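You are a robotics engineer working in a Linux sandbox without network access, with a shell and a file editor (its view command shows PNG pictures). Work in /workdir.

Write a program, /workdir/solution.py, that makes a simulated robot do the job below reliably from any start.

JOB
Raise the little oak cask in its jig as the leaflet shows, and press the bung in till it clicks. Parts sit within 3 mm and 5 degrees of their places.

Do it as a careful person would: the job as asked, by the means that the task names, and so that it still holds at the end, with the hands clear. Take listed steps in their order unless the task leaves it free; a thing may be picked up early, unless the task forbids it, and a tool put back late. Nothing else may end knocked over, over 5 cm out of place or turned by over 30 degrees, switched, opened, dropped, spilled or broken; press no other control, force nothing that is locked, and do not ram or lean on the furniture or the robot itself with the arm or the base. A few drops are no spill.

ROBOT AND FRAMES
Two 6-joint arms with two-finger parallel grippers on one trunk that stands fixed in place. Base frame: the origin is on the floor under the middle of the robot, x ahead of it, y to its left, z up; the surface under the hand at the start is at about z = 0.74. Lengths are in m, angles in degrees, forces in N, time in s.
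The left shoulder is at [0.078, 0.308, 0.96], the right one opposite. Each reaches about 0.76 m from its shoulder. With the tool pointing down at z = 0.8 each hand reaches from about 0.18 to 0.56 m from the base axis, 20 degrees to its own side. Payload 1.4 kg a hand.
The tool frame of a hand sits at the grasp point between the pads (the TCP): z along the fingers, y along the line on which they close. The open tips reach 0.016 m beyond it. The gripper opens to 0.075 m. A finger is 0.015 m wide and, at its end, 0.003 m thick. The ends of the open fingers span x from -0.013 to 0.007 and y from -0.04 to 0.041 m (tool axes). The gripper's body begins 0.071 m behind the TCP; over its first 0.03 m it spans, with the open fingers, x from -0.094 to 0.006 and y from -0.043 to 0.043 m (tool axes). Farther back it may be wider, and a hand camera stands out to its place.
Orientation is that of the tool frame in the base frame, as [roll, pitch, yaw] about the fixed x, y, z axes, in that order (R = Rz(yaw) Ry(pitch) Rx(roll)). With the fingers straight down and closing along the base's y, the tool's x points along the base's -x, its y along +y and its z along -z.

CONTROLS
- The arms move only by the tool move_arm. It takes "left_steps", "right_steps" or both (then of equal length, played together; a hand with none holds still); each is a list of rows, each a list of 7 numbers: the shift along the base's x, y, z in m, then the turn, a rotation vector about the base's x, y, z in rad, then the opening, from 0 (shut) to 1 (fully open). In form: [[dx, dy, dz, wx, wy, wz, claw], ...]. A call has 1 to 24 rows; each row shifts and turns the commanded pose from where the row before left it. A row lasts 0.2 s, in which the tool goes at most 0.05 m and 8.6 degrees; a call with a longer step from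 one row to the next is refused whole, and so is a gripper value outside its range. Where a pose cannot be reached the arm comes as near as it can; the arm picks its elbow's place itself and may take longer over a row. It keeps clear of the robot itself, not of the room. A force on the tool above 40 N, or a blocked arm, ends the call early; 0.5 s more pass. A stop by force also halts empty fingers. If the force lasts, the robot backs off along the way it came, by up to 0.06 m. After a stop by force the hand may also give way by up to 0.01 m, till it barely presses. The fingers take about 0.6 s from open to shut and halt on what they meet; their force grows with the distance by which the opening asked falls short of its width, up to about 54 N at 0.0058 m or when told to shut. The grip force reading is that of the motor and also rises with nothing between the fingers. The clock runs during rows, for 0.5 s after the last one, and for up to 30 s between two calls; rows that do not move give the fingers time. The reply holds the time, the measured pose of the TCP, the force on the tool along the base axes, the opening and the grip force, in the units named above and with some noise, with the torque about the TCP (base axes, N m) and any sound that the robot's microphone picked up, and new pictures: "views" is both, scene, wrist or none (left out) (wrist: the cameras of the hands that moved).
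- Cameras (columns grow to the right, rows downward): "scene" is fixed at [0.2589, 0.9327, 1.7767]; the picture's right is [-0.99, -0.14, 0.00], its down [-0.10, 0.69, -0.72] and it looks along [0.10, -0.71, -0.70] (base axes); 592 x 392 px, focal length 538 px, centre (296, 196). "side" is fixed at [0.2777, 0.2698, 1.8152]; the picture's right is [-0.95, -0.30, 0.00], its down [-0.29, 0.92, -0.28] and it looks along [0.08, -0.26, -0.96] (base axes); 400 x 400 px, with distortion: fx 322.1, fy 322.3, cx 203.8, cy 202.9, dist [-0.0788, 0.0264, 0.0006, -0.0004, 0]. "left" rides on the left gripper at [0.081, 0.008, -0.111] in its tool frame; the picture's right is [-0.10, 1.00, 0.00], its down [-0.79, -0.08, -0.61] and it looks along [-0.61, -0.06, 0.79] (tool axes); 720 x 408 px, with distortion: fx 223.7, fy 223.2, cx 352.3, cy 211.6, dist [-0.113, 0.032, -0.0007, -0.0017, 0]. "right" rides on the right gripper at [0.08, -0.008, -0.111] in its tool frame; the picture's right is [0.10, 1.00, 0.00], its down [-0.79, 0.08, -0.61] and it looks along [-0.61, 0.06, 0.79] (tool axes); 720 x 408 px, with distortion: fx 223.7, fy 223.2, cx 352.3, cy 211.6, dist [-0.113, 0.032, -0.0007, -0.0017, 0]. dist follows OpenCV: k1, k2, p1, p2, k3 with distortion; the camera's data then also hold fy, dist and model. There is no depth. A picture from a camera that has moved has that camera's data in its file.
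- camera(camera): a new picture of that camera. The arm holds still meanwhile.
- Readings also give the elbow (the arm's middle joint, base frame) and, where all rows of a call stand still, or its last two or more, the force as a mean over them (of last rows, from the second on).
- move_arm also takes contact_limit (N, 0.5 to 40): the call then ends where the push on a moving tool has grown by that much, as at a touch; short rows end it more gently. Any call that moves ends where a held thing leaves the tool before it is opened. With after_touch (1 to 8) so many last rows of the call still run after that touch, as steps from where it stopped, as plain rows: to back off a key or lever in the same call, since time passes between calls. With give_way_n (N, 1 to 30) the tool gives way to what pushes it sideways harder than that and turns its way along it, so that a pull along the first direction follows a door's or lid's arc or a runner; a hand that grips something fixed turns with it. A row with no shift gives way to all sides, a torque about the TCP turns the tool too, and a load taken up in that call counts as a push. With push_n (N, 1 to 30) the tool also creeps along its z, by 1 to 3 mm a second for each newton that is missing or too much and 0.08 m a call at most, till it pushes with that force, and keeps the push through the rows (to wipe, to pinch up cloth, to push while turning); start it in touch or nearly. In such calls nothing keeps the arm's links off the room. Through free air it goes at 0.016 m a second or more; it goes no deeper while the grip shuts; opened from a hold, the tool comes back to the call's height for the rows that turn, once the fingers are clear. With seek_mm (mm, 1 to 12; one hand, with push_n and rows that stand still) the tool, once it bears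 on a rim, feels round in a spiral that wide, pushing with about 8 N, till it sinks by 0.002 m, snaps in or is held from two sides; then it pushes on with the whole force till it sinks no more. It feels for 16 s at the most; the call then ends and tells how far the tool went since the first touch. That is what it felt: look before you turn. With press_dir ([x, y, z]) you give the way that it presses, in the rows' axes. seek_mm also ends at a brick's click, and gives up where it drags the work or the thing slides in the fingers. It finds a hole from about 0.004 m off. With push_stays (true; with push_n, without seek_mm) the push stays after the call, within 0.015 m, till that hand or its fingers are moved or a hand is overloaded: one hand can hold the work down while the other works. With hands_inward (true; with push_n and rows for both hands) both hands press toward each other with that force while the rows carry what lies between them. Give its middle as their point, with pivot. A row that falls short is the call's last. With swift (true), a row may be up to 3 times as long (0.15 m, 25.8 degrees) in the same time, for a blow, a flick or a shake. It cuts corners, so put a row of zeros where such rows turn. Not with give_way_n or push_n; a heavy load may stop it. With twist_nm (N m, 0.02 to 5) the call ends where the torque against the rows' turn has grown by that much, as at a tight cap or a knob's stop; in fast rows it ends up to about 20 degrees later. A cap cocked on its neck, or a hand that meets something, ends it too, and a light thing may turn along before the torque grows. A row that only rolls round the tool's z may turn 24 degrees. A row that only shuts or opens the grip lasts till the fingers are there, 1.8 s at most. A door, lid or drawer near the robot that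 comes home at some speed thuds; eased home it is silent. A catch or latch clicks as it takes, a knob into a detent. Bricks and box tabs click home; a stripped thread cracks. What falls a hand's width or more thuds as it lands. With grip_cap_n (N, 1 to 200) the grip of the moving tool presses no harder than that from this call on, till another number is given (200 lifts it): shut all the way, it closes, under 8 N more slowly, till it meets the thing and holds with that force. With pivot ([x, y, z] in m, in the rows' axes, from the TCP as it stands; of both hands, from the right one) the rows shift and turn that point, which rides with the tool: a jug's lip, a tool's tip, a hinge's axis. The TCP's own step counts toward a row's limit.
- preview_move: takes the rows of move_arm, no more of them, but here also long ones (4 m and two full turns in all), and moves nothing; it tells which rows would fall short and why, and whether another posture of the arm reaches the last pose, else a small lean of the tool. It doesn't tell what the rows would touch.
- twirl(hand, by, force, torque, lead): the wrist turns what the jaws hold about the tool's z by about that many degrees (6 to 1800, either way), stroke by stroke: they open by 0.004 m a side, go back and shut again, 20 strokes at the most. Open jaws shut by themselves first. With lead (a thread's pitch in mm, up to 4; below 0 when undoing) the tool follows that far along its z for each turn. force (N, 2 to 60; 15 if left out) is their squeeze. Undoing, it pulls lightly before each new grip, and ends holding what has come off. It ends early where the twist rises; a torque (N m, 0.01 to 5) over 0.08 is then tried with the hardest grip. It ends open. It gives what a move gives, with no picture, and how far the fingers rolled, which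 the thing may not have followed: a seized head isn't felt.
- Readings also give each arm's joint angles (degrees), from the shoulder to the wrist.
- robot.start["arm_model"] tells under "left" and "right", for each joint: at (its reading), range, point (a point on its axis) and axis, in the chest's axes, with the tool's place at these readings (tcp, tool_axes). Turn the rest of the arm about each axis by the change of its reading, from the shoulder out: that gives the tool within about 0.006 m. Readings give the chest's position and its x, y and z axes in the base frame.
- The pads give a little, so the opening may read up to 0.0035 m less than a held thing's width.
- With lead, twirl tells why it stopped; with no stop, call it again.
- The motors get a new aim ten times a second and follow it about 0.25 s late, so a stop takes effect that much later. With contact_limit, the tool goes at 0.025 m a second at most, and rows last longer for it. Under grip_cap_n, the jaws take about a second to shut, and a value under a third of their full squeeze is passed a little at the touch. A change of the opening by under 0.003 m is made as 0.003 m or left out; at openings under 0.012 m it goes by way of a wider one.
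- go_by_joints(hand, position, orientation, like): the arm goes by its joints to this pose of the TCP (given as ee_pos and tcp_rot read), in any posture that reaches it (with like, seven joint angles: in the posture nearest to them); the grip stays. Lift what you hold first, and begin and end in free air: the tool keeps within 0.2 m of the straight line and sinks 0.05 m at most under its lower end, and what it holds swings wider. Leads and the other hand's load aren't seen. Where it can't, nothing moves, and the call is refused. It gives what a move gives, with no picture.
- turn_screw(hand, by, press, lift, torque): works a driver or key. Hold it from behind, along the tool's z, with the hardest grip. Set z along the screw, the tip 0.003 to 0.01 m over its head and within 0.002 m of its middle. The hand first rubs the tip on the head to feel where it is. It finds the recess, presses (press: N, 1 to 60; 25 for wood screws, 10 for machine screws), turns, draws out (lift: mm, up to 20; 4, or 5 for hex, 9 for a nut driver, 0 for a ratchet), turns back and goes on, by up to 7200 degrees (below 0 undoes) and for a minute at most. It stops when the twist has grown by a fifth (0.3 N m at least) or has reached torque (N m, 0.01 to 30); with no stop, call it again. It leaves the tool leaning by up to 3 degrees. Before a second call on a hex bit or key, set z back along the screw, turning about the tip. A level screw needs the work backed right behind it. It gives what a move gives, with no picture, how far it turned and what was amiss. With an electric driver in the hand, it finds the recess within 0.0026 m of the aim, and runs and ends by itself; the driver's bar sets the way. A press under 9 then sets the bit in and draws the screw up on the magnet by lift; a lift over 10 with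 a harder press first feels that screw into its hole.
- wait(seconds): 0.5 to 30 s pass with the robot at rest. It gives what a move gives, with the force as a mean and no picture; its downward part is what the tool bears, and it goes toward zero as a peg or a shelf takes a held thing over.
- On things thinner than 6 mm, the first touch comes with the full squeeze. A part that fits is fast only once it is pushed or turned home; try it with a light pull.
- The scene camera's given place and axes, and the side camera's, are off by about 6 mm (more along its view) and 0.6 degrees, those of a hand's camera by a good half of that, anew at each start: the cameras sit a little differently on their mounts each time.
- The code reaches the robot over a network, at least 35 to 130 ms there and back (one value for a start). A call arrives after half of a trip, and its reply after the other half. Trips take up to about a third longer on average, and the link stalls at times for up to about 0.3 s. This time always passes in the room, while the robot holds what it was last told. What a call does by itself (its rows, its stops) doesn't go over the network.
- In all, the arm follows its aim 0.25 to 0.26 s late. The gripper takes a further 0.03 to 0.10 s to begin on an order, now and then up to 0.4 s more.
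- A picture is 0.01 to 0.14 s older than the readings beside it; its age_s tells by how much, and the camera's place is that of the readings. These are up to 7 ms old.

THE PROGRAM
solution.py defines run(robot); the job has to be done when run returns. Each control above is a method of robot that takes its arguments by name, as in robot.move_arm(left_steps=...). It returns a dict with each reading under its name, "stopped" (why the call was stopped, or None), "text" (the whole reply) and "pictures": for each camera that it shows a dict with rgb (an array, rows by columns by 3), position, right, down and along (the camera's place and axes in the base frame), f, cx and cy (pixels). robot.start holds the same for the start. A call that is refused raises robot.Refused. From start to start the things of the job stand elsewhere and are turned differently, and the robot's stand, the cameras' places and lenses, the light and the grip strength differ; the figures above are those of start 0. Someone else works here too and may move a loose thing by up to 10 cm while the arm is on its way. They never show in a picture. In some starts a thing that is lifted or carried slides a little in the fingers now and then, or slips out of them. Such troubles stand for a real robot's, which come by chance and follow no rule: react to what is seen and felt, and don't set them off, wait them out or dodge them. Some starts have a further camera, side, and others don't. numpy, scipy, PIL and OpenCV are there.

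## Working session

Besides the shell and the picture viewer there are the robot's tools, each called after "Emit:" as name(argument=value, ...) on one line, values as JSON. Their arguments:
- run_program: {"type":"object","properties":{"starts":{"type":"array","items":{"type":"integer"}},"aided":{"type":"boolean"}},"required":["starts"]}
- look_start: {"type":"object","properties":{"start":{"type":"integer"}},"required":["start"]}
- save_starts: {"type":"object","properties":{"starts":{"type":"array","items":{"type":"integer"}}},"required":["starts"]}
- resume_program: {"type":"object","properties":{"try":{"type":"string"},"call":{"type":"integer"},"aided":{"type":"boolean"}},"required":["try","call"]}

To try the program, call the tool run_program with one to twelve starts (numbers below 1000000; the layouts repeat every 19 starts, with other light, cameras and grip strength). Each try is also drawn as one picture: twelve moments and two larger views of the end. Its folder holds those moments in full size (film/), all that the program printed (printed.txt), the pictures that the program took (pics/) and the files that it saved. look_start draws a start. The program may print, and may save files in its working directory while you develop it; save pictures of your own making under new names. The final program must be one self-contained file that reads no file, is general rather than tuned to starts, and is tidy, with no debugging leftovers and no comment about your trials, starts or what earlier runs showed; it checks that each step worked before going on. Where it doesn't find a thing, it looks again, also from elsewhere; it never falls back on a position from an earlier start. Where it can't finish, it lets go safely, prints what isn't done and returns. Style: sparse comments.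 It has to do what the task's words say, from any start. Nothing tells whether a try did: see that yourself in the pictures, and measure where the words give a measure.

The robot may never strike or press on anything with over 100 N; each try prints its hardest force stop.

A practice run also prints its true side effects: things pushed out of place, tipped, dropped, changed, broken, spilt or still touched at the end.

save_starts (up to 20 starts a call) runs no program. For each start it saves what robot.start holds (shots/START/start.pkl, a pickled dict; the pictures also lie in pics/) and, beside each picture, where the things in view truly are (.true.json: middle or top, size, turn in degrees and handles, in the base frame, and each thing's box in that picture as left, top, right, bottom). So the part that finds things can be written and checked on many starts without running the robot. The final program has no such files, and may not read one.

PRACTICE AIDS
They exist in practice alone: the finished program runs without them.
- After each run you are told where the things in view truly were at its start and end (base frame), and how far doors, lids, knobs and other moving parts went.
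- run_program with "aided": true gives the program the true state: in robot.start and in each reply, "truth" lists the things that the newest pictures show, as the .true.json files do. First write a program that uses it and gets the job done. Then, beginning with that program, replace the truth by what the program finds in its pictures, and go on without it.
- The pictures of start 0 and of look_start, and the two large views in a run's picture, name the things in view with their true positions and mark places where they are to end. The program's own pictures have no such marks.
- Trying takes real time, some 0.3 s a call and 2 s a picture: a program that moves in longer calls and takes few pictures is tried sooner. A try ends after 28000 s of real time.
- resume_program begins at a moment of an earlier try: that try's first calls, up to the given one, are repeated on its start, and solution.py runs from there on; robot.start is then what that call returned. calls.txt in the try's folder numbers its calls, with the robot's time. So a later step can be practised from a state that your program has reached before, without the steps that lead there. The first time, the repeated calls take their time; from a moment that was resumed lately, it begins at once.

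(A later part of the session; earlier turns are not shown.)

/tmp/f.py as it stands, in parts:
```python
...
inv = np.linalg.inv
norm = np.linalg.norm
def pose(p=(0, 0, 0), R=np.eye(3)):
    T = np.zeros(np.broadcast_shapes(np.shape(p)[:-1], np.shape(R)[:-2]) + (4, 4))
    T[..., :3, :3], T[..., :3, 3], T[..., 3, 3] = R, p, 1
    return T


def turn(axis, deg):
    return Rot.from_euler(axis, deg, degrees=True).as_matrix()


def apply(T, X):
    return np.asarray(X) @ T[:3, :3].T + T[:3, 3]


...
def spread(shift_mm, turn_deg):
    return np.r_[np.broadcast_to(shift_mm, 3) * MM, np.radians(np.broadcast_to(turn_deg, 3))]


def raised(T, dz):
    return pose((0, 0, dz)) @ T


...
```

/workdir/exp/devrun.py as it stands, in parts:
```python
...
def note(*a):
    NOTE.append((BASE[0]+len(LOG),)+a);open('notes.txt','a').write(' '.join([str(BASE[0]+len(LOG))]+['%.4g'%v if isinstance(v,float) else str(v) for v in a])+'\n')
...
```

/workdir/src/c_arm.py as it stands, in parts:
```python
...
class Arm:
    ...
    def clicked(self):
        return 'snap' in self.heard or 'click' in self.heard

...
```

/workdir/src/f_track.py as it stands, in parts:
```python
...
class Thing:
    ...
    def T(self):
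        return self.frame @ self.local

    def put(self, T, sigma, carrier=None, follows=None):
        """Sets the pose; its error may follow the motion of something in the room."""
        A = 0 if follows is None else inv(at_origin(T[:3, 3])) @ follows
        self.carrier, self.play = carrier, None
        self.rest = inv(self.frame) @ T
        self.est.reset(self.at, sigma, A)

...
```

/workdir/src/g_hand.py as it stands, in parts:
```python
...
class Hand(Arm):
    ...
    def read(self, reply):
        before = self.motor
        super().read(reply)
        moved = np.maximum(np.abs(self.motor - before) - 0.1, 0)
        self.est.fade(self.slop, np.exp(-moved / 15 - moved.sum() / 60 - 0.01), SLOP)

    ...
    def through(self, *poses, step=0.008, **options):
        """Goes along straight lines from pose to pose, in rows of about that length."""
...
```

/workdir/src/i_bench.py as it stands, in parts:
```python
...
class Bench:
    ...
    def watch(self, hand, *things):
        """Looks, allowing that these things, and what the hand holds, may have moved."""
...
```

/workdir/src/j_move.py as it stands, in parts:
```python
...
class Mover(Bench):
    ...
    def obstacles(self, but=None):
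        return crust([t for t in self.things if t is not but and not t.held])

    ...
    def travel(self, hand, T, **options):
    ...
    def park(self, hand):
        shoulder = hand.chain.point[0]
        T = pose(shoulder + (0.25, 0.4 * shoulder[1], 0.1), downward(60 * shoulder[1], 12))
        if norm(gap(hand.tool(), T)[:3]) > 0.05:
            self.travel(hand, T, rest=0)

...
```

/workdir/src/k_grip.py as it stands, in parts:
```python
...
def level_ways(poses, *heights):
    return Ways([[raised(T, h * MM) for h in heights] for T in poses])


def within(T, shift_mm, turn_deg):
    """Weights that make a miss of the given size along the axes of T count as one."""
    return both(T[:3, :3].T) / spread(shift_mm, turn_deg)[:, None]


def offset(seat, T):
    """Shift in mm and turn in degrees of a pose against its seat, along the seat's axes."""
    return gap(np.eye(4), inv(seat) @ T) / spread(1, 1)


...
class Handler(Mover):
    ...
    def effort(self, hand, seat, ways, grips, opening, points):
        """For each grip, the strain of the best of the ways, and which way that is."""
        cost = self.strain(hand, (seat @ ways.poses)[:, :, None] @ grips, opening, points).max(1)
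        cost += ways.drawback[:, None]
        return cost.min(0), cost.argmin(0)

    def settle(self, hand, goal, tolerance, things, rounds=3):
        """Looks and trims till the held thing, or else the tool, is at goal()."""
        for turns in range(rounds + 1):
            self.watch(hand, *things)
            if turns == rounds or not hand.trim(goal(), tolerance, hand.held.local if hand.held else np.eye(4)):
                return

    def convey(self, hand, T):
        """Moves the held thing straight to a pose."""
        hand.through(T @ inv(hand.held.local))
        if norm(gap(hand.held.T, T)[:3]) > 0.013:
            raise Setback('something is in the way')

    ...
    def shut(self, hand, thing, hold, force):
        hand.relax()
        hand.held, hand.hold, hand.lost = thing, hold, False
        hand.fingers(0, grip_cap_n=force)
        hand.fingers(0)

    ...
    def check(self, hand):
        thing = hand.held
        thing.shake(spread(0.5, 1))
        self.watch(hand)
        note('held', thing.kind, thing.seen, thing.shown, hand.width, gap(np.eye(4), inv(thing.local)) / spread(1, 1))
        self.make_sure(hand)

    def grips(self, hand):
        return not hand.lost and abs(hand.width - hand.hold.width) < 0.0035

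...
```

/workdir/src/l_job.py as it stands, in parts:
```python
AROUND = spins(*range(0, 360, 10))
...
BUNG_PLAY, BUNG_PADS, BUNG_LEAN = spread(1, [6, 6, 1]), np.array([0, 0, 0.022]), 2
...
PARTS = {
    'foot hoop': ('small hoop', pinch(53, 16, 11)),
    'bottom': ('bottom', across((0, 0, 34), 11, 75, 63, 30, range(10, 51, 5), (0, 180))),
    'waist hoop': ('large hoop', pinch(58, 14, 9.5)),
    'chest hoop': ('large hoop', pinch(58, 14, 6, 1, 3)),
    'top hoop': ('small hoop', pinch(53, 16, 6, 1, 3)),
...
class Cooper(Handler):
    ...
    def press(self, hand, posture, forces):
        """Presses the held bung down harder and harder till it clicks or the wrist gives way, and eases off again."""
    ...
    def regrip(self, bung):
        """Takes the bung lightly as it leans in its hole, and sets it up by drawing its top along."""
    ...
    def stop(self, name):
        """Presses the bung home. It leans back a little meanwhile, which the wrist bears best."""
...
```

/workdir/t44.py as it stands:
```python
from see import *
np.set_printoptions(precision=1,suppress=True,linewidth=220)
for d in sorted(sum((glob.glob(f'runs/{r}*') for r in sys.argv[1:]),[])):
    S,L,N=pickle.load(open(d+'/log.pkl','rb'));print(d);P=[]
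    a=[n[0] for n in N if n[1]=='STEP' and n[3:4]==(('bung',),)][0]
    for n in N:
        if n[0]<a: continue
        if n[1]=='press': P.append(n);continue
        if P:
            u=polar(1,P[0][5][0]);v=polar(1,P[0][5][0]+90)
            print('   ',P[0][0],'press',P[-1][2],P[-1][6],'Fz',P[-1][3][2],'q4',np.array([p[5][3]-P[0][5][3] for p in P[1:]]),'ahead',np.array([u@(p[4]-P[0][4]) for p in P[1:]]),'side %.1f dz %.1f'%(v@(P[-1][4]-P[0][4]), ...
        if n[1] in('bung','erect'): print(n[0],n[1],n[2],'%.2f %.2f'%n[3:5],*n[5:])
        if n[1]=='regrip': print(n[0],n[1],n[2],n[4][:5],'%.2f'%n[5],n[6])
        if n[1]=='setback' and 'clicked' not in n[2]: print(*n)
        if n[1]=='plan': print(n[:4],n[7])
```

```bash
cd /workdir; python3 t44.py 034_start103 034_start104 034_start105 034_start107 2>&1 | cut -c1-200 | head -230
```

```text
runs/034_start103
(55, 'plan', np.float64(0.0005735208188065538), 'right') 27.999999999999996
    85 press 8  Fz 7.7 q4 [-0.1 -0.2 -0.3] ahead [-0.4 -0.5 -1.1] side -0.2 dz -8.0
90 bung [ 0.  -1.8  8.1  0.3 -0.   0.1] 0.94 0.90
    92 press 10  Fz 12.5 q4 [0.  0.1] ahead [-0.3 -0.5] side 0.4 dz -1.0
124 regrip left [0.2 1.1 0.6 6.  3.3] 0.95 [ 0.3 -0.3 -0.3  0.1  0.  -0. ]
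128 erect [ 1.5  0.9  1.   2.5  0.1 -0. ] 0.88 0.76 0.0275
136 erect [1.5 1.4 0.6 3.  0.5 0.1] 0.86 0.78 0.0273
144 erect [ 1.7  1.7  0.6  2.9  0.3 -0.1] 0.90 0.73 0.0273
152 erect [1.1 2.1 0.3 3.8 1.  0.2] 0.84 0.84 0.0273
160 erect [1.  0.9 1.  2.4 1.2 0.3] 0.89 0.71 0.0273
    169 press 10  Fz 9.6 q4 [0.1 0. ] ahead [0.3 0.5] side 1.1 dz -1.6
181 regrip left [-0.4  0.8  0.8  2.9  8.3] 0.97 [-0.4  0.4  0.  -0.1 -0.1 -0.2]
185 setback it is not in the fingers as it should be
204 regrip left [0.1 0.5 0.7 2.6 6.8] 0.94 [-1.1 -0.8 -0.8  0.3 -0.2  0.1]
208 erect [ 1.5 -0.2  1.2  0.2  0.5 -0.2] 0.83 0.75 0.0275
    210 press 14  Fz 14.2 q4 [-0.   0.1  0.1  0.2] ahead [-0.1 -0.2  0.2 -0.8] side 1.6 dz -2.4
227 regrip left [0.1 0.7 0.7 4.5 6.3] 0.91 [-0.  -0.7 -0.4  0.4  0.2  0.1]
231 erect [ 1.3  0.3  0.8  2.7  0.2 -0.3] 0.92 0.83 0.0273
233 erect [ 1.3  1.2  0.9  4.4  0.3 -0.1] 0.91 0.74 0.0273
241 erect [ 1.4  2.4  0.4  6.4  0.3 -0.1] 0.91 0.73 0.0273
249 erect [ 0.7  1.5  0.7  5.1  0.8 -0. ] 0.86 0.75 0.0273
257 erect [-0.2  0.7  1.4  3.9  1.3  0.2] 0.91 0.72 0.0273
    266 press 14  Fz 15.9 q4 [ 0.  -0.1  0.1  0.5] ahead [-0.8 -1.  -1.6 -1.4] side 1.5 dz -5.6
282 regrip left [-0.2  0.9 -0.7  6.1  4.2] 0.92 [ 0.1 -0.6 -0.5  0.5 -0.1 -0.2]
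286 erect [ 1.  -1.9  0.4  0.  -0.1 -0. ] 0.91 0.86 0.0273
    288 press 8  Fz 11.8 q4 [-0.1] ahead [-1.] side 0.5 dz -1.2
303 regrip left [0.1 0.2 0.6 6.6 3.9] 0.89 [-0.1  0.3  0.9  0.  -0.3  0. ]
307 erect [0.8 0.3 0.5 3.5 0.3 0. ] 0.83 0.76 0.0273
313 erect [0.5 1.5 1.2 6.6 0.7 0. ] 0.93 0.68 0.0273
321 erect [ 1.1  2.8 -0.5  8.5  1.1  1.1] 0.97 0.89 0.0273
329 erect [ 0.6  2.7 -0.4  8.1  1.3  1.2] 0.97 0.88 0.0273
337 erect [ 0.4  2.8 -0.3  8.   1.7  1.3] 0.94 0.89 0.0273
    346 press 20 snap Fz 21.3 q4 [ 0.1 -0.   0.4  0.7  0.8  0.7  0.1] ahead [-0.5 -0.1 -0.3 -0.7 -0.9 -1.4 -1.9] side 2.7 dz -14.1
runs/034_start104
(57, 'plan', np.float64(0.00024334170918779665), 'right') 27.999999999999996
    90 press 8  Fz 8.2 q4 [-0.3 -0.4 -0.5] ahead [ 0.3  0.2 -0.9] side 0.4 dz -8.3
95 bung [-0.1 -0.2  5.7 -1.6  0.1  0.1] 0.89 0.86
    97 press 10  Fz 10.2 q4 [0.1 0.1] ahead [-0.4 -0.5] side 0.8 dz -1.8
112 regrip right [-0.2 -0.1  0.8  5.9 -0.4] 0.97 [-0.7  0.3 -0.8 -0.1 -0.1  0. ]
116 erect [-0.3 -1.9  1.3  0.5 -0.1 -0. ] 0.97 0.84 0.0272
    118 press 10  Fz 9.8 q4 [-0.  0.] ahead [-0.2 -0.4] side 0.5 dz -1.5
132 regrip right [-0.2 -0.   1.2  6.6 -0.1] 0.95 [-0.9 -0.3 -0.7  0.3 -0.1 -0.1]
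136 erect [-0.1 -1.8  1.5  0.9 -0.3  0.1] 0.97 0.85 0.027
    138 press 14  Fz 15.0 q4 [0.  0.  0.1 0.2] ahead [-0.2 -0.4 -0.6 -1.3] side 0.8 dz -3.2
162 regrip right [-0.1 -0.2  1.1  6.8 -0.2] 0.95 [-0.8  0.8 -0.1 -0.1 -0.2  0. ]
166 erect [-0.5 -0.6  1.1  2.8  0.  -0.1] 0.94 0.87 0.027
170 erect [-0.6 -0.5  1.6  4.2  0.1 -0.1] 0.94 0.78 0.027
172 erect [-0.4  1.   0.2  6.6 -0.1 -0.6] 0.92 0.90 0.027
180 erect [-0.   0.5  0.6  6.6 -0.6 -0.3] 0.94 0.85 0.027
188 erect [-0.1  0.6  1.   7.6 -0.9 -0.3] 0.92 0.86 0.027
    197 press 18  Fz 20.1 q4 [0.1 0.1 0.3 0.4 0.4 0.5] ahead [-0.  -0.3 -0.6 -0.7 -1.4 -2.1] side 0.0 dz -5.2
213 regrip right [-0.3  0.6 -0.3  7.8 -0.3] 0.95 [-0.4 -0.9  0.3  0.  -0.2  0.1]
217 erect [-0.1 -1.7  0.4  1.2 -0.2 -0. ] 0.97 0.90 0.027
    219 press 16  Fz 16.6 q4 [-0.   0.   0.2  0.2  0.3] ahead [-0.2 -0.4 -1.1 -1.3 -2. ] side 0.4 dz -3.9
236 regrip right [-0.1 -0.5  0.6  6.3 -0.6] 0.97 [-0.7 -0.3 -0.9  0.3 -0.2 -0.2]
240 erect [-0.1 -2.3  1.2  1.  -0.4  0.1] 0.95 0.90 0.0272
    242 press 12  Fz 14.1 q4 [-0.   0.   0.1] ahead [-0.3 -0.5 -0.8] side 0.5 dz -2.1
263 regrip right [ 0.1 -0.3  1.   5.6 -1.1] 0.97 [ 0.7 -0.7  0.2  0.4  0.1  0.2]
267 erect [-0.  -0.1  0.9  4.7 -0.1 -0.2] 0.97 0.87 0.027
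275 erect [ 0.1 -0.3  1.5  5.1 -0.  -0.1] 0.96 0.80 0.027
283 erect [ 0.  -0.4  1.7  5.8 -0.   0. ] 1.00 0.77 0.027
291 erect [ 0.1 -0.8  1.8  5.3 -0.   0. ] 1.00 0.81 0.027
299 erect [ 0.2 -0.8  1.8  5.3 -0.1  0.5] 0.97 0.80 0.027
    308 press 12  Fz 13.1 q4 [0. 0. 0.] ahead [-0.1 -0.3 -0.6] side 0.1 dz -2.2
321 regrip right [-0.2  0.7  0.9  7.7  0.4] 0.97 [-0.7  0.5  0.6 -0.  -0.1  0.2]
325 erect [-0.2  0.2  0.6  3.4 -0.2 -0.2] 0.95 0.91 0.027
333 erect [-0.  -0.4  1.8  4.4 -0.3 -0.3] 0.94 0.74 0.027
341 erect [ 0.2 -1.4  2.2  4.1 -0.6 -0.3] 0.97 0.75 0.027
349 erect [ 0.1 -1.7  2.6  4.4 -0.6 -0.1] 0.97 0.70 0.027
357 erect [ 0.3 -2.   2.9  4.5 -0.9 -0.3] 0.99 0.65 0.027
    366 press 6  Fz 6.4 q4 [] ahead [] side 0.0 dz 0.0
385 regrip right [-0.1  1.2  1.   8.1 -0.2] 0.97 [ 1.  -1.  -0.6  0.6  0.4  0.1]
389 erect [ 0.6 -0.7  1.2  4.  -0.4 -0.3] 1.00 0.83 0.0272
392 erect [ 0.2  0.5  0.2  5.8  0.  -0.7] 0.97 0.91 0.0272
400 erect [ 0.1  0.3  0.5  5.8  0.5 -0.6] 1.00 0.89 0.0272
408 erect [-0.  -0.3  0.8  5.   1.  -0.4] 0.91 0.91 0.0272
416 erect [ 0.1 -0.3  1.   5.1  1.  -0. ] 0.97 0.93 0.0272
    425 press 16  Fz 17.8 q4 [0.3 0.4 0.4 0.5 0.5] ahead [-0.3 -0.4 -0.7 -1.1 -1.5] side 0.9 dz -5.0
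448 regrip right [-0.3 -0.1 -0.6  5.8  1.8] 0.97 [-0.9 -0.1 -0.1  0.1  0.2 -0.1]
452 erect [ 0.3 -3.1  0.4 -1.8 -0.1  0.1] 0.93 0.89 0.0272
459 erect [ 0.2 -2.7  0.8 -0.1  0.1 -0.2] 1.00 0.90 0.0272
    461 press 8  Fz 8.7 q4 [0.1] ahead [-0.2] side 0.0 dz -0.7
runs/034_start105
(72, 'plan', np.float64(0.2864844105667955), 'right') 50.00000000000001
103 setback a part had to be moved to where it is easier to take
(103, 'plan', np.float64(0.00041153016929450703), 'right') 27.999999999999996
    127 press 8  Fz 7.8 q4 [ 0.  -0.  -0.2] ahead [-0.5 -0.7 -1.8] side 0.2 dz -6.8
132 bung [ 0.1 -0.8  6.3 -1.  -0.4  0.1] 0.92 0.84
    134 press 10  Fz 10.9 q4 [0.1 0.1] ahead [-0.3 -0.8] side -0.4 dz -0.8
155 regrip right [-0.1  0.   1.4  7.4 -1.4] 0.91 [ 0.9  0.6 -0.6 -0.1  0.4 -0. ]
159 erect [-0.8 -0.3  1.4  5.6 -0.3  0. ] 0.91 0.82 0.0271
163 erect [-0.7  0.2  0.4  5.7 -0.4 -0.5] 1.00 0.91 0.0271
171 erect [-0.4 -0.1  0.9  5.5 -0.8 -0.2] 0.96 0.92 0.0271
179 erect [-0.4 -0.8  1.4  5.3 -1.1 -0.2] 0.94 0.92 0.0271
187 erect [-0.4 -1.1  1.8  5.3 -1.2 -0.1] 0.96 0.91 0.0271
    196 press 6  Fz 6.4 q4 [] ahead [] side 0.0 dz 0.0
212 regrip right [-0.3  2.   0.4  9.6 -1.7] 0.97 [-1.  -0.2  0.7  0.4 -0.7 -0.3]
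216 erect [ 0.1 -0.1  0.4  0.7 -0.4  0.1] 0.87 0.87 0.0271
    218 press 16  Fz 17.2 q4 [0.  0.  0.4 0.4 0.6] ahead [-0.3 -0.6 -1.2 -1.4 -2.5] side 0.5 dz -3.7
235 regrip right [ 0.1  0.1  0.4  7.5 -0.5] 0.91 [ 0.6 -0.1 -0.5  0.2  0.5 -0.4]
239 erect [ 0.1 -2.   1.   2.3 -0.6  0.2] 0.91 0.84 0.0269
247 erect [ 0.3 -1.6  1.4  2.7 -0.9  0.2] 0.90 0.88 0.0269
255 erect [ 0.1 -1.7  2.1  3.5 -1.  -0.1] 0.91 0.83 0.0269
257 erect [ 0.3 -1.4  2.3  5.  -1.5  0. ] 0.90 0.82 0.0269
265 erect [ 0.4 -0.8  0.9  4.9 -2.3  0.1] 0.90 0.89 0.0269
    274 press 10  Fz 13.1 q4 [-0.  0.] ahead [-0.2 -0.6] side 0.1 dz -1.2
292 regrip right [ 0.   0.9  0.1  7.9 -0.5] 0.94 [ 0.5 -0.2 -0.7  0.2  0.4 -0. ]
296 erect [ 0.2 -1.9  0.9  1.6 -0.3 -0.3] 0.93 0.92 0.0271
298 erect [ 0.3 -1.1  1.1  3.8 -0.2 -0.4] 1.00 0.87 0.0271
306 erect [ 0.1 -1.2  1.6  4.6  0.1 -0.5] 1.00 0.85 0.0271
314 erect [ 0.6 -1.5  2.1  3.8 -0.  -0.6] 0.93 0.79 0.0271
322 erect [ 0.4 -0.3  0.5  5.9 -0.9 -1.1] 0.91 0.89 0.0271
    331 press 16 snap Fz 16.1 q4 [0.1 0.3 0.6 0.6 0.3] ahead [-0.3 -0.5 -0.8 -1.1 -1.3] side -0.9 dz -9.9
runs/034_start107
(49, 'plan', np.float64(0.0031460484159377767), 'right') 27.999999999999996
    81 press 8  Fz 6.8 q4 [-0.1 -0.2 -0.3] ahead [-0.6 -0.7 -1.4] side 0.1 dz -8.9
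86 bung [-0.1  0.   5.9 -1.7 -0.1 -0. ] 0.93 0.88
    88 press 10  Fz 10.4 q4 [-0.   0.2] ahead [-0.2 -0.6] side 0.0 dz -1.8
104 regrip right [-0.3  0.   0.8  6.  -0.9] 0.94 [ 0.4 -0.2 -0.4 -0.1  0.5 -0.2]
108 erect [-0.5 -0.8  1.4  3.2  0.2  0.2] 0.89 0.77 0.0273
116 erect [-0.3  0.1  1.6  5.3  0.1  0.1] 0.97 0.78 0.0273
118 erect [-0.6  1.6 -0.   6.8 -0.   0.5] 0.92 0.92 0.0273
126 erect [-0.5  1.7  0.4  7.1 -0.1  0.8] 0.92 0.90 0.0273
134 erect [-0.4  1.8  0.3  7.4 -0.2  0.6] 0.93 0.91 0.0273
    143 press 10  Fz 11.8 q4 [-0. -0.] ahead [-0.2 -0.4] side -0.2 dz -1.0
164 regrip right [-0.   1.5  0.4  9.4 -1. ] 0.94 [-0.3 -0.6 -0.7  0.4 -0.2  0. ]
168 erect [ 0.1 -1.8  1.2  1.2 -0.4 -0.2] 0.86 0.91 0.027
    170 press 10  Fz 11.0 q4 [0.1 0.3] ahead [-0.3 -0.6] side -0.3 dz -1.2
193 regrip right [-0.1 -0.3  0.9  5.4 -0.1] 0.94 [-0.  -0.8  0.8  0.  -0.1  0.1]
197 erect [-0.1  0.4  0.6  4.1  0.2  0. ] 0.92 0.90 0.027
202 erect [-0.1  0.7  1.3  5.2 -0.1 -0. ] 0.81 0.78 0.027
210 erect [-0.2  0.5  1.9  6.2 -0.1  0.1] 0.86 0.72 0.027
218 erect [-0.   0.3  2.   6.6 -0.3 -0. ] 0.94 0.69 0.027
226 erect [-0.   0.2  2.   6.6 -0.3 -0.2] 0.90 0.65 0.027
    235 press 14  Fz 13.8 q4 [0.  0.1 0.1 0.2] ahead [-0.1 -0.4 -0.8 -1.4] side 0.6 dz -2.7
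260 regrip right [ 0.2  1.5  0.5  7.  -0.5] 0.91 [ 0.7 -0.6 -0.2  1.   0.2  0.1]
264 erect [ 0.1  0.3  1.   3.8 -0.6 -0.5] 0.97 0.87 0.027
268 erect [ 0.2 -0.   1.8  4.3 -0.9 -0.4] 0.90 0.74 0.027
276 erect [ 0.2 -0.6  2.2  4.3 -1.  -0.7] 0.94 0.68 0.027
284 erect [ 0.3 -0.6  2.5  5.7 -1.  -0.5] 0.93 0.66 0.027
292 erect [ 0.4 -0.3  2.8  6.7 -0.8 -0.3] 0.87 0.66 0.027
    301 press 14  Fz 15.4 q4 [0.1 0.1 0.3 0.3] ahead [-0.2 -0.4 -0.5 -1.1] side 1.2 dz -3.1
328 regrip left [0.1 1.4 0.7 8.2 2.8] 0.92 [-0.  -0.3 -0.4  0.3  0.4 -0.2]
332 erect [ 1.9 -0.   0.9  0.8  0.  -0.1] 0.80 0.89 0.0273
    334 press 14  Fz 14.8 q4 [0.1 0.1 0.2 0.5] ahead [-0.1 -0.2 -0.6 -0.5] side 1.4 dz -3.5
364 regrip right [-0.3  1.2  1.   7.2  4.9] 0.97 [-0.7 -1.2 -0.3  1.1  0.8 -0.1]
368 erect [ 0.6 -3.2  2.1 -6.2 -0.9 -0.3] 0.74 0.80 0.027
376 erect [ 0.4 -3.1  1.8 -4.7 -0.7 -0.3] 0.84 0.80 0.027
382 erect [ 0.4 -3.   1.7 -3.4 -0.5 -0.1] 0.87 0.72 0.027
388 erect [ 0.2 -2.6  1.8 -2.3 -0.6 -0.3] 0.83 0.72 0.027
390 erect [ 0.2 -2.6  1.9 -1.4 -0.9 -0.4] 0.91 0.76 0.027
    392 press 10  Fz 11.7 q4 [0.1 0. ] ahead [-0.3 -0.4] side 0.6 dz -1.3
410 regrip left [0.2 1.3 0.8 7.2 2.7] 0.97 [-0.3  0.7  0.3  0.1  1.2  0.3]
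414 erect [ 1.9  1.9 -0.4  2.8  0.5 -1.1] 0.72 0.88 0.0273
419 erect [ 1.6  2.4  0.   4.1  0.8 -1.1] 0.91 0.88 0.0273
427 erect [ 1.3  2.8 -0.8  5.   1.6 -0.8] 0.86 0.89 0.0273
435 erect [ 1.   1.3  0.5  3.9  1.8 -0.5] 0.95 0.86 0.0273
443 erect [ 0.5  1.1 -1.1  1.9  2.4 -0.2] 0.84 0.73 0.0273
    448 press 18 snap Fz 19.3 q4 [ 0.   0.1  0.4  0.6  0.6 -0.2] ahead [-0.3 -0.3 -0.6 -0.9 -1.5 -1.5] side 2.0 dz -12.8
```

```bash
cd /workdir; diff src_old10/l_job.py src/l_job.py | head -150; sed -n 1,200p src/h_room.py
```

```text
10a11
> BUNG_PLAY, BUNG_PADS, BUNG_LEAN = spread(1, [6, 6, 1]), np.array([0, 0, 0.022]), 2
13c14
< def pinch(radius, height, depth, leeway=2):
---
> def pinch(radius, height, depth, leeway=2, reserve=0):
16c17
<                 0.1 * ((options[:, 1] - 25) / 20) ** 2, 20, 1.2, 54, leeway)
---
>                 0.1 * ((options[:, 1] - 25) / 20) ** 2, 20, 1.2, 54, leeway, reserve)
36,37c37,38
<     'chest hoop': ('large hoop', pinch(58, 14, 6, 1)),
<     'top hoop': ('small hoop', pinch(53, 16, 6, 1)),
---
>     'chest hoop': ('large hoop', pinch(58, 14, 6, 1, 3)),
>     'top hoop': ('small hoop', pinch(53, 16, 6, 1, 3)),
39c40
<     'bung': ('bung', across((0, 0, 28), 12, 44, 26.4, 15, range(32, 39, 2), best=33, spare=1.5)),
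---
>     'bung': ('bung', across((0, 0, 28), 12, 44, 26.4, 15, range(28, 35, 2), [90], 28, 1.5)),
211c212
<     def carry(self, name, lowest, highest):
---
>     def carry(self, name, lowest, highest, lean=np.eye(4)):
214c215
<         ways = level_ways(alike(kind), lowest, (lowest + highest) / 2, highest)
---
>         ways = level_ways(alike(kind) @ lean, lowest, (lowest + highest) / 2, highest)
410a412,415
>     def caught(self, thing):
>         """Whether it is the bung and hangs in its hole; from there it would take the head along if it were lifted."""
>         return thing.kind == 'bung' and norm((thing.T - self.seat('bung'))[:3, 3]) < 0.01
> 
412c417,418
<         """Presses the held bung down harder and harder till it clicks, and eases off again."""
---
>         """Presses the held bung down harder and harder till it clicks or the wrist gives way, and eases off again."""
>         bung = hand.held
415,416c421,422
<                 if not hand.clicked():
<                     hand.bear(posture, apply(hand.held.T, (0, 0, 0.022)), force)
---
>                 if not hand.clicked() and norm(offset(self.seat('bung'), bung.T)[:2]) < 4:
>                     hand.bear(posture, apply(bung.T, BUNG_PADS), force)
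419c425
<             hand.bear(posture, apply(hand.held.T, (0, 0, 0.022)), 0)
---
>             hand.bear(posture, apply(bung.T, BUNG_PADS), 0)
421,422c427,428
<     def stop(self, name):
<         """Feels the bung into its hole and presses it home, holding it upright all the while."""
---
>     def plug(self):
>         """Feels the bung into its hole till it catches. Returns the hand, and the posture to press from."""
424,432c430
<             return self.seat(name) @ yaw @ pose((across_mm * MM, along_mm * MM, up * MM))
< 
<         def height():
<             if hand.clicked():
<                 return 0
<             self.watch(hand, head)
<             self.make_sure(hand)
<             note('bung', offset(above(0), bung.T), bung.seen, head.seen, offset(self.seat('head'), head.T)[:3])
<             return offset(above(0), bung.T)[2]
---
>             return self.seat('bung') @ lean @ pose(np.array([aside, ahead, up]) * MM)
434,437c432,434
<         head = self.fitted['head']
<         hand, yaw = self.carry(name, 6, 32)
<         bung, hand.heard = hand.held, ''
<         for across_mm, along_mm in (0, 0), (0, 1.8), (0, -1.8), (1.8, 0), (-1.8, 0), (0, 3.5), (0, -3.5):
---
>         hand, lean = self.carry('bung', 6, 32, pose(R=turn('x', BUNG_LEAN + 2)))
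>         head, hand.heard = self.fitted['head'], ''
>         for aside, ahead in (0, 1.7), (0, 3.4), (0, 0), (1.8, 1.7), (-1.8, 1.7), (0, 5), (0, -1.7):
441,452c438,443
<             for grip in (35, 45, 54) if height() < 10 else ():
<                 with suppress(Halted):
<                     hand.fingers(0, grip_cap_n=grip)
<                 self.press(hand, posture, range(6, 27, 2))
<                 up = height()
<                 if up < 1:
<                     self.let_go(hand, name, self.seat(name) @ yaw, FLAT_PLAY, 0.03, [head])
<                     return
<                 hand.through(above(up) @ inv(bung.local))
<                 posture = hand.motor
<             hand.fingers(0, grip_cap_n=hand.hold.force)
<             hand.through(above(22) @ inv(bung.local))
---
>             self.watch(hand, head)
>             self.make_sure(hand)
>             note('bung', offset(self.seat('bung') @ lean, hand.held.T), hand.held.seen, head.seen)
>             if self.caught(hand.held):
>                 return hand, posture
>             hand.through(above(22) @ inv(hand.held.local))
454a446,490
>     def regrip(self, bung):
>         """Takes the bung lightly as it leans in its hole, and sets it up by drawing its top along."""
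>         def seat():
>             return self.seat('bung') @ ways.poses[best[k], 0]
> 
>         def top():
>             return seat() @ pose((0, apply(inv(seat()) @ bung.T, BUNG_PADS)[1], 0)) @ hold.grips[k]
> 
>         hold, head = PARTS['bung'][1], self.fitted['head']
>         ways = level_ways(AROUND @ pose(R=turn('x', BUNG_LEAN)), 6, 26)
>         plans = [(hand, *self.effort(hand, self.seat('bung'), ways, hold.grips, hold.opening, self.obstacles(bung)))
>                  for hand in (self.left, self.right)]
>         hand, cost, best = min(plans, key=lambda plan: plan[1].min())
>         k = (cost + hold.drawback).argmin()
>         self.park(hand.mate)
>         hand.opening, hand.heard = hold.opening, ''
>         self.travel(hand, raised(top(), 0.02))
>         self.watch(hand, bung, head)
>         hand.through(top())
>         self.settle(hand, top, within(seat(), [1, 1.5, 1.5], 2), [bung, head])
>         note('regrip', hand.name, cost[k], offset(seat(), bung.T), bung.seen, offset(top(), hand.T))
>         self.shut(hand, bung, hold, 6)
>         bung.put(hand.T @ inv(hold.grips[k]), np.zeros(6), hand)
>         for _ in range(5):
>             bung.shake(spread([1, 0.5, 1], [1, 6, 1]))
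>             self.watch(hand, head)
>             self.make_sure(hand)
>             tilt = offset(seat(), bung.T)[3]
>             note('erect', offset(seat(), bung.T), bung.seen, head.seen, hand.width)
>             if abs(tilt) < 1.5:
>                 break
>             hand.trim(pose(seat()[:3, 1] * BUNG_PADS[2] * np.radians(tilt)) @ hand.T, within(seat(), [1, 0.5, 1], 2))
>         return hand, hand.motor
> 
>     def stop(self, name):
>         """Presses the bung home. It leans back a little meanwhile, which the wrist bears best."""
>         caught = [thing for thing in self.all(name) if self.caught(thing)]
>         hand, posture = self.regrip(caught[0]) if caught else self.plug()
>         hand.fingers(0, grip_cap_n=35)
>         self.press(hand, posture, range(6, 25, 2))
>         if not hand.clicked():
>             raise Setback('the bung has not clicked')
>         seat = self.seat(name) @ pose(R=turn('z', bearing(inv(self.seat(name)) @ hand.held.T)))
>         self.let_go(hand, name, seat, FLAT_PLAY, 0.03, [self.fitted['head']])
> 
456c492
<         """Whether a part that has slipped out above its seat has fallen into it."""
---
>         """Whether a part that has left the fingers above its seat has fallen into it."""
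462c498
<         thing.seat(seat, STAVE_PLAY if name in ORDER else FLAT_PLAY, self.jig)
---
>         thing.seat(seat, STAVE_PLAY if name in ORDER else BUNG_PLAY if name == 'bung' else FLAT_PLAY, self.jig)
464,466c500
class Solid:
    """A convex piece of the hand or of what it holds, in the tool's frame."""

    def __init__(self, points):
        hull = ConvexHull(points)
        self.corners = hull.points[hull.vertices]
        self.planes = np.unique(hull.equations.round(5), axis=0).astype('f4')
        self.middle = self.corners.mean(0)
        self.size = norm(self.corners - self.middle, axis=1).max()

    def distance(self, tools, points, far, floor):
        """How far it is from the floor and from the points at each pose of the tool; below zero it cuts them."""
        out = np.minimum((tools[:, 2, :3] @ self.corners.T).min(1) + tools[:, 2, 3] - floor, far)
        middle = tools[:, :3, :3] @ self.middle + tools[:, :3, 3]
        i, j = np.nonzero(cdist(middle, points) < self.size + far)
        local = np.einsum('nab,na->nb', tools[i, :3, :3], points[j] - tools[i, :3, 3])
        np.minimum.at(out, i, (local @ self.planes[:, :3].T + self.planes[:, 3]).max(1))
        return out


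def finger_solids(width, first=0):
    outline = finger_outline(width)
    return [Solid(outline[a:b].reshape(-1, 3) * (1, side, 1)) for a, b in [(0, 3), (2, 4), (3, 5)][first:]
            for side in (1, -1)]


BODY = [Solid(box(*np.array(spans) * MM)) for spans in [
    ((-94, 13), (-57, 57), (-105, -57)), ((-82, -6), (-40, 40), (-215, -105)), ((-10, 88), (-14, 14), (-127, -111))]]


def crust(things):
    """Points on the things, about 5 mm apart, for the hand to keep clear of."""
    points = np.vstack([apply(t.T, t.mesh.dots) for t in things] + [np.zeros((1, 3))])
    return points[points[:, 2] > TABLE_Z + 0.006]


def clearance(solids, tools, points, far=0.03, floor=TABLE_Z):
    tools = np.reshape(tools, (-1, 4, 4))
    return np.min([s.distance(tools, points, far, floor) for s in solids], 0)


def skeleton(chain, q):
    """Points along the forearm, the hand and its camera."""
    T, joints, _ = chain.frames(q)
    ends = [joints[..., 2, :], joints[..., 3, :]] + [T[..., :3, :3] @ p + T[..., :3, 3] for p in np.array(
        [(-0.044, 0, -0.19), (-0.044, 0, -0.08), (0, 0, -0.02), (0.05, 0, -0.118)])]
    return np.stack([a + (b - a) * t for a, b in zip(ends, ends[1:]) for t in (0.25, 0.5, 0.75, 1)], -2)


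def between(a, b, step):
    n = int(np.ceil(np.abs(b - a).max() / step)) + 1
    return a + (b - a) * np.linspace(0, 1, n + 1)[1:, None]
```

```bash
cd /workdir; sed -n 1,200p src/f_track.py; cat t42.py
```

```text
def at_origin(p):
    """Turns a shift and turn about the point p into the same motion about the origin."""
    A = np.eye(6)
    A[:3, 3:] = np.cross(p, np.eye(3)).T
    return A


def both(R):
    return np.kron(np.eye(2), R)


class Filter:
    """Everything that is estimated, as one vector with its covariance."""

    def __init__(self):
        self.x, self.P = np.zeros(0), np.zeros((0, 0))

    def add(self, sigma):
        n, k = len(self.x), len(sigma)
        self.x, self.P = np.pad(self.x, (0, k)), np.pad(self.P, (0, k))
        self.reset(slice(n, n + k), sigma)
        return slice(n, n + k)

    def reset(self, at, sigma, follows=0):
        """Begins some values anew; their errors may follow those of the others."""
        A = np.eye(len(self.x))
        A[at] = follows
        self.x[at], self.P = 0, A @ self.P @ A.T
        self.loosen(at, sigma)

    def loosen(self, at, sigma):
        self.P[at, at] += np.diag(np.square(sigma))

    def fade(self, at, keep, sigma):
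        self.x[at] *= keep
        self.P[at] *= keep[:, None]
        self.P[:, at] *= keep
        self.loosen(at, sigma * np.sqrt(1 - keep ** 2))


class Thing:
    """A part or fixture. Its pose is kept in the frame of what carries it: a hand, the jig or else the room."""

    def __init__(self, est, kind, T, sigma):
        self.est, self.kind, self.mesh = est, kind, MESH[kind]
        self.rest, self.carrier, self.play, self.at = T, None, None, est.add(sigma)
        self.seen, self.shown = 0.0, 0

    @property
    def held(self):
        return isinstance(self.carrier, Arm)

    @property
    def hidden(self):
        return self.shown < 10

    @property
    def frame(self):
        return self.carrier.T if self.carrier else np.eye(4)

    @property
    def local(self):
        return nudge(self.rest, self.est.x[self.at])

    @property
    def T(self):
        return self.frame @ self.local

    def put(self, T, sigma, carrier=None, follows=None):
        """Sets the pose; its error may follow the motion of something in the room."""
        A = 0 if follows is None else inv(at_origin(T[:3, 3])) @ follows
        self.carrier, self.play = carrier, None
        self.rest = inv(self.frame) @ T
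        self.est.reset(self.at, sigma, A)

    def seat(self, T, play, carrier):
        """Takes it to lie in a seat, which it can leave only by the given play."""
        self.put(T, play, carrier)
        self.play = play

    def shake(self, sigma):
        """Allows for its having moved: about its origin, or while it is held about the pads and the tool's axes."""
        B = at_origin(-self.local[:3, 3] * self.held) * sigma
        self.est.P[self.at, self.at] += B @ B.T

    def stir(self):
        """Allows for what it may have done between two pictures."""
        if self.play is not None:
            self.est.fade(self.at, np.full(6, 0.9), self.play)
        else:
            self.shake(spread(0.15, 0.3) if self.held else spread([0.4, 0.4, 0.1], 0.3))

    def motion(self):
        J = self.carrier.motion() if self.carrier else np.zeros((6, len(self.est.x)))
        J[:, self.at] = at_origin(self.T[:3, 3]) @ both(self.frame[:3, :3])
        return J


class Fingers:
    kind = 'fingers'

    def __init__(self, hand):
        self.mesh, self.T, self.motion = hand_mesh(hand.width), hand.tool(), hand.motion


def pixel_gradient(lens, camera, points, T):
    """How far each edge point moves along its normal for a small motion of its body."""
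    X = apply(T, points['X'])
    P = apply(inv(camera), X)
    uv = lens.pixels(P)
    G = np.stack([((lens.pixels(P + 1e-6 * e) - uv) * points['normal']).sum(1) for e in camera[:3, :3]], 1) / 1e-6
    return np.c_[G, np.cross(X, G)], ((uv - points['uv']) * points['normal']).sum(1)


def suit(tone, uv, normal, step, beside):
    return likeness(sample(tone, uv + beside * normal) - sample(tone, uv - beside * normal), step).mean(-1)


def hunt(picture, camera, mesh, start, half, step=0.003, few=50):
    """The best shift of a mesh on a level plane, up to half each way, and how well it suits the picture there."""
    points = Scene(picture.lens, camera, [(mesh, start)]).outline(0)
    if len(points['X']) < 12:
        return 0.0, start
    points = select(points, np.linspace(0, len(points['X']) - 1, few).astype(int))
    span = np.arange(-half, half + step / 2, step)
    shifts = box(span, span, [0])
    X = apply(inv(camera) @ start, points['X']) + (shifts @ camera[:3, :3])[:, None]
    merit = suit(picture.tone, picture.lens.pixels(X.astype('f4')), points['normal'], points['step'], 2)
    return merit.max(), pose(shifts[merit.argmax()]) @ start


def search(est, hand, picture, things, others=()):
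    """Moves the estimate, as far as the first thing's place is in doubt, to where the edges suit the picture best."""
    camera, rng = hand.camera(), np.random.default_rng(0)
    scene = Scene(picture.lens, camera, [(b.mesh, b.T) for b in list(things) + list(others)])
    motions = [thing.motion() - hand.camera_motion() for thing in things]
    w, U = np.linalg.eigh(motions[0] @ est.P @ motions[0].T)
    basis = est.P @ motions[0].T @ U / np.sqrt(w + 1e-12)
    found = []
    for i, (thing, J) in enumerate(zip(things, motions)):
        points = scene.outline(i, 4.0)
        X = apply(thing.T, points['X'])
        shifts = [J[:3] @ b + np.cross(J[3:] @ b, X) for b in basis.T]
        found.append((apply(inv(camera), X), np.stack(shifts, 1) @ camera[:3, :3], points['normal'], points['step']))
    X, shifts, normal, step = map(np.concatenate, zip(*found))
    if len(X) < 10:
        return 0.0
    tries, width = np.zeros((1, 6)), 1.3
    for count, beside, few in ((3000, 4, 120), (1200, 3, 200), (600, 2, 300), (300, 1.5, 300)):
        k = slice(None, None, len(X) // few + 1)
        tries = np.r_[tries, tries[rng.integers(len(tries), size=count)] + width * rng.normal(size=(count, 6))]
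        uv = picture.lens.pixels(X[k] + np.tensordot(tries, shifts[k], (1, 1)))
        tone = cv2.GaussianBlur(picture.tone, (0, 0), beside / 3)
        merit = suit(tone, uv, normal[k], step[k], beside) - 0.002 * (tries ** 2).sum(1)
        tries, width = tries[np.argsort(-merit)[:count // 60]], width * 0.35
    est.x = est.x + basis @ tries[0]
    return merit.max()


def align(est, hand, picture, things, others=(), rough=False):
    """Corrects the estimate so that the things' edges lie on the picture's; the others only hide them."""
    x0, P = est.x.copy(), est.P
    if rough:
        search(est, hand, picture, things, others)
    for limit in (7, 4, 2.5, 2):
        bodies = list(things) + list(others)
        camera = hand.camera()
        scene = Scene(picture.lens, camera, [(b.mesh, b.T) for b in bodies])
        found = []
        for i, thing in enumerate(things):
            points = scene.outline(i)
            thing.shown, thing.seen = len(points['X']), 0.0
            if thing.shown > 5:
                J = thing.motion() - hand.camera_motion()
                G = pixel_gradient(picture.lens, camera, points, thing.T)[0]
                doubt = np.sqrt(np.percentile(np.einsum('ni,ij,nj->n', G, J @ P @ J.T, G), 80))
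                reach = min(limit, 2 + 2.5 * doubt)
                offset, suits = picture.edges(points, reach)
                matches = np.minimum(2 * suits, 1) * (np.abs(offset) < 1.3)
                thing.seen = np.average(matches, weights=points['border'] + 0.1)
                found.append((thing, J, G, offset, suits * np.where(points['lone'], 1, 0.3), reach))
        step, total = np.zeros(len(x0)), np.zeros_like(P)
        for scale in (0.7, 0.4, 0.3):
            total, pull = np.zeros_like(P), np.zeros(len(x0))
            for thing, J, G, offset, weight, reach in found:
                w = weight / (1 + ((offset - G @ (J @ step)) / (scale * reach)) ** 2) ** 2 / (0.5 + 0.15 * reach) ** 2
                A = at_origin(thing.T[:3, 3]) * spread(0.12, 0.1)
                H = G.T @ (G * w[:, None])
                soften = inv(np.eye(6) + H @ A @ A.T)
                total += J.T @ soften @ H @ J
                pull += J.T @ soften @ G.T @ (w * offset)
            step = np.linalg.solve(np.eye(len(x0)) + P @ total, P @ pull + x0 - est.x)
        est.x = est.x + step
    after = np.linalg.solve(np.eye(len(x0)) + P @ total, P)
    est.P = (after + after.T) / 2
from see import *
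np.set_printoptions(precision=1,suppress=True,linewidth=220)
for d in sorted(sum((glob.glob(f'runs/{r}_*') for r in sys.argv[1:]),[])):
    S,L,N=pickle.load(open(d+'/log.pkl','rb'));P=[n for n in N if n[1]=='press'];B=[n for n in N if n[1]=='bung']
    if not P: continue
    st=[n for n in N if n[1]=='stair'][-1];s=[s for s in S if s[0]==B[-1][0]][-1];b=next(t for t in s[5] if t[4]);yaw=np.degrees(np.arctan2(s[3][1,2],s[3][0,2]))
    H=[p for p in P if p[0]>B[-1][0]];lean=np.degrees(np.arccos(-s[3][2,2]))
    a=np.degrees(turn('z',-yaw)@b[1][:3,2])[:2];foot=turn('z',-yaw)@(b[1][:3,3]-next(t[1] for t in s[5] if t[0]=='head')[:3,3])*1000
    print(d[5:],'snap',P[-1][2],'Fz',H[-2][3][2] if len(H)>1 else 0,'lean %.0f'%lean,'tilt',a,'foot',foot-(0,0,15),'q4',np.array([p[5][3]-H[0][5][3] for p in H]),'ahead',np.array([polar(1,yaw)@(p[4]-H[0][4]) for p in H]))
```

```bash
cd /workdir; cp -r src src_old11; python3 - <<'E'
s=open('src/l_job.py').read()
a=s.index('    def regrip(self, bung):');b=s.index('    def stop(self, name):')
s=s[:a]+'''    def regrip(self, bung):
        """Takes the bung as it leans in its hole. If it leans ahead, swings it back about its foot."""
        def seat(tilt=0):
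            return self.seat('bung') @ ways.poses[best[k], 0] @ pose(R=turn('x', tilt))

        def lean():
            return -np.degrees(np.arcsin(seat()[:3, 1] @ bung.T[:3, 2]))

        def top():
            return seat() @ pose((0, apply(inv(seat()) @ bung.T, BUNG_PADS)[1], 0)) @ hold.grips[k]

        hold, head = PARTS['bung'][1], self.fitted['head']
        ways = level_ways(AROUND @ pose(R=turn('x', BUNG_LEAN)), 6, 26)
        plans = [(hand, *self.effort(hand, self.seat('bung'), ways, hold.grips, hold.opening, self.obstacles(bung)))
                 for hand in (self.left, self.right)]
        hand, cost, best = min(plans, key=lambda plan: plan[1].min())
        k = (cost + hold.drawback).argmin()
        self.park(hand.mate)
        hand.opening, hand.heard = hold.opening, ''
        self.travel(hand, raised(top(), 0.02))
        self.watch(hand, bung, head)
        hand.through(top())
        self.settle(hand, top, within(seat(), [1, 1.5, 1.5], 2), [bung, head])
        note('regrip', hand.name, cost[k], offset(seat(), bung.T), bung.seen, offset(top(), hand.T), lean())
        self.shut(hand, bung, hold, hold.force)
        bung.put(seat(lean()), spread(1, 1), hand)
        self.check(hand)
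        note('erect', offset(seat(), bung.T), bung.seen, head.seen, hand.width)
        if lean() < -1:
            self.convey(hand, seat(2))
            self.watch(hand, head)
            note('erect', offset(seat(), bung.T), bung.seen, head.seen, hand.width)
        return hand, hand.motor

'''+s[b:]
s=s.replace("if not hand.clicked() and norm(offset(self.seat('bung'), bung.T)[:2]) < 4:","if not hand.clicked() and hand.motor[3] > posture[3] - 2.5:")
s=s.replace("self.press(hand, posture, range(6, 25, 2))","self.press(hand, posture, range(6, 27, 2))")
open('src/l_job.py','w').write(s)
E
python3 t42.py 028 029 030 031 032 2>&1 | cut -c1-230 | head -60
```

```text
028_start10 snap 16 Fz 15.2 lean 27 tilt [2.1 0.5] foot [ 1.4 -0.2  4.6] q4 [ 0.  -0.1 -0.1  0.1 -0.1 -0.3] ahead [ 0.  -0.5 -0.6 -0.5 -1.  -1.5]
028_start11 snap 16 Fz 14.7 lean 27 tilt [2.5 0.4] foot [ 0.3 -0.   5.3] q4 [ 0.  -0.1  0.6  0.3  0.3  0.7] ahead [ 0.  -0.3  0.1 -0.8 -1.2 -2. ]
028_start12 snap 16 Fz 16.1 lean 26 tilt [ 1.4 -0.2] foot [ 0.8 -0.   5. ] q4 [ 0.  -0.2 -0.2 -0.4 -0.4 -0.4] ahead [ 0.   0.5  0.3  0.2  0.1 -0.4]
028_start13 snap 16 Fz 14.2 lean 27 tilt [ 1.8 -0.5] foot [1.1 0.2 4.4] q4 [0.  0.3 0.5 0.7 1.2 1.1] ahead [ 0.  -0.2 -0.5 -0.8 -1.3 -2. ]
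028_start14 snap 20 Fz 18.2 lean 25 tilt [3.1 0.7] foot [ 1.2 -0.   4.6] q4 [0.  0.4 0.9 1.1 1.2 1.4 1.8 2.5] ahead [ 0.   0.2  0.1  0.2  0.1 -0.4 -0.8 -1.3]
028_start18 snap 8 Fz 4.0 lean 23 tilt [3.  0.7] foot [ 1.9 -0.4  5.1] q4 [  0.   -1.1   0.5   0.4 -24.5 -24.  -24.  -24.   -8.6  -8.   -7.8  -7.5] ahead [  0.    1.2   2.3   0.7  -7.8  -9.   -9.3  -9.2  -6.5 -10.5  -9.8  -7.5]
028_start3 snap 16 Fz 15.7 lean 26 tilt [1.2 0.6] foot [ 0.4 -0.1  5.1] q4 [ 0.  -0.1 -0.1  0.2  0.7  0.9] ahead [ 0.   0.  -0.3 -0.2 -0.2 -0.9]
028_start8 snap 16 Fz 12.7 lean 24 tilt [1.  0.4] foot [-1.9 -0.1  8.6] q4 [ 0.  -0.  -0.4 -0.3 -0.2  0.3] ahead [ 0.  -0.3 -0.2 -0.3 -0.3 -0.9]
029_start19 snap 16 Fz 13.0 lean 33 tilt [ 1.9 -0.6] foot [-0.8  0.3  5.9] q4 [ 0.  -0.   0.   0.1  0.3  0.2] ahead [ 0.  -0.1 -0.5 -0.7 -1.  -2.1]
029_start20 snap 16 Fz 15.8 lean 32 tilt [ 2.6 -0.2] foot [0.2 0.  5.3] q4 [0.  0.  0.1 0.4 0.4 0.6] ahead [ 0.   0.1 -0.4 -0.3 -0.3 -1.5]
029_start21 snap 16 Fz 14.9 lean 31 tilt [ 2.6 -0.1] foot [ 0.7 -0.2  4.7] q4 [ 0.  -0.  -0.  -0.   0.3  0.4] ahead [ 0.  -0.2 -0.4 -0.4 -0.9 -1.8]
029_start23 snap 18 Fz 16.8 lean 31 tilt [2.5 0.2] foot [1.5 0.1 4.5] q4 [0.  0.  0.1 0.1 0.3 0.6 0.6] ahead [ 0.  -0.1 -0.2 -0.3 -1.1 -1.3 -1.8]
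029_start24 snap 18 Fz 15.1 lean 29 tilt [ 2.  -0.4] foot [-0.2 -0.1  5.3] q4 [0.  0.2 0.2 0.2 0.2 0.4 0.6] ahead [ 0.  -0.1  0.1 -0.2 -0.1 -0.9 -1.4]
029_start25 snap 18 Fz 17.2 lean 30 tilt [ 2.3 -0.3] foot [0.9 0.1 4.6] q4 [ 0.   0.   0.  -0.1 -0.   0.2  0.2] ahead [ 0.   0.  -0.1 -0.2 -0.8 -1.2 -2. ]
029_start26 snap 16 Fz 13.5 lean 32 tilt [ 1.9 -0.3] foot [ 1.1 -0.1  4.8] q4 [0.  0.1 0.1 0.3 0.8 0.4] ahead [ 0.   0.2  0.1 -0.4 -0.8 -1.6]
029_start28 snap 16 Fz 16.0 lean 32 tilt [ 2.2 -0.2] foot [1.5 0.1 4.7] q4 [ 0.  -0.  -0.  -0.  -0.1  0.2] ahead [ 0.   0.1 -0.1 -0.5 -0.3 -1.5]
029_start34 snap 16 Fz 15.0 lean 31 tilt [ 1.7 -0. ] foot [0.5 0.1 5.2] q4 [0.  0.1 0.1 0.1 0.2 0.4] ahead [ 0.  -0.2 -0.4 -0.7 -1.3 -2.2]
029_start35 snap 16 Fz 14.7 lean 32 tilt [ 2.5 -0.3] foot [ 1.2 -0.1  4.6] q4 [0.  0.  0.1 0.1 0.2 0.2] ahead [ 0.  -0.1 -0.2 -0.5 -0.9 -1.7]
029_start37 snap 16 Fz 14.1 lean 31 tilt [ 2.2 -0.3] foot [ 0.8 -0.   4.7] q4 [0.  0.2 0.1 0.2 0.2 1. ] ahead [ 0.   0.  -0.  -0.2 -0.3 -0.8]
030_start22 snap 20 Fz 19.2 lean 31 tilt [2.8 0.3] foot [1.2 0.1 4.3] q4 [ 0.  -0.   0.1  0.2  0.3  0.5  0.5  0.8] ahead [ 0.  -0.1  0.1 -0.   0.  -0.8 -1.  -2.9]
030_start27 snap 14 Fz 12.1 lean 33 tilt [1.5 0.3] foot [ 0.2 -0.1  5.4] q4 [ 0.   0.1  0.1  0.1 -0.5] ahead [ 0.  -0.3 -0.4 -0.7 -1.4]
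030_start29 snap 16 Fz 12.9 lean 29 tilt [2.1 0.2] foot [0.8 0.1 4.8] q4 [ 0.  -0.1  0.   0.   0.6  0.6] ahead [ 0.  -0.3 -0.4 -0.5 -1.1 -1.5]
030_start30 snap 16 Fz 13.1 lean 32 tilt [ 1.8 -0.5] foot [ 0.5 -0.1  5.3] q4 [ 0.  -0.  -0.  -0.   0.3  0.4] ahead [ 0.  -0.3 -0.4 -0.7 -1.5 -2.1]
030_start32 snap 16 Fz 13.7 lean 30 tilt [ 2.4 -0.2] foot [ 0.6 -0.1  5. ] q4 [ 0.  -0.3 -0.  -0.1  0.7  0.6] ahead [ 0.  -0.5 -0.4 -1.  -1.5 -1.9]
030_start33 snap 16 Fz 16.2 lean 31 tilt [ 2.4 -0.1] foot [0.4 0.1 5.1] q4 [0.  0.2 0.3 0.3 0.3 0.9] ahead [ 0.   0.1 -0.  -0.1 -0.2 -1.5]
030_start36 snap 18 Fz 16.4 lean 30 tilt [ 1.5 -0.5] foot [0.6 0.2 4.7] q4 [0.  0.2 0.2 0.2 0.3 0.4 0.6] ahead [ 0.   0.1 -0.1 -0.2 -0.6 -0.8 -2.2]
030_start45 snap 18 Fz 16.2 lean 30 tilt [3.8 0.2] foot [0.8 0.1 4.7] q4 [ 0.  -0.   0.  -0.1  0.   0.1 -0. ] ahead [ 0.  -0.3 -0.9 -0.7 -1.4 -1.6 -2.4]
030_start48 snap 16 Fz 15.8 lean 29 tilt [ 2.1 -0.5] foot [1.1 0.1 4.4] q4 [ 0.   0.  -0.2  0.3  0.2  0.4] ahead [ 0.  -0.2 -0.5 -0.6 -0.8 -1.7]
030_start49 snap 16 Fz 15.2 lean 32 tilt [ 2.  -0.2] foot [ 0.9 -0.   4.6] q4 [ 0.  -0.  -0.4 -0.4 -0.1 -0.3] ahead [ 0.  -0.1 -0.8 -1.2 -1.6 -2.6]
030_start55 snap 16 Fz 15.2 lean 30 tilt [ 1.7 -0.5] foot [ 0.6 -0.1  4.7] q4 [0.  0.  0.3 0.6 0.6 0.2] ahead [ 0.  -0.1 -0.   0.  -0.2 -1.1]
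```

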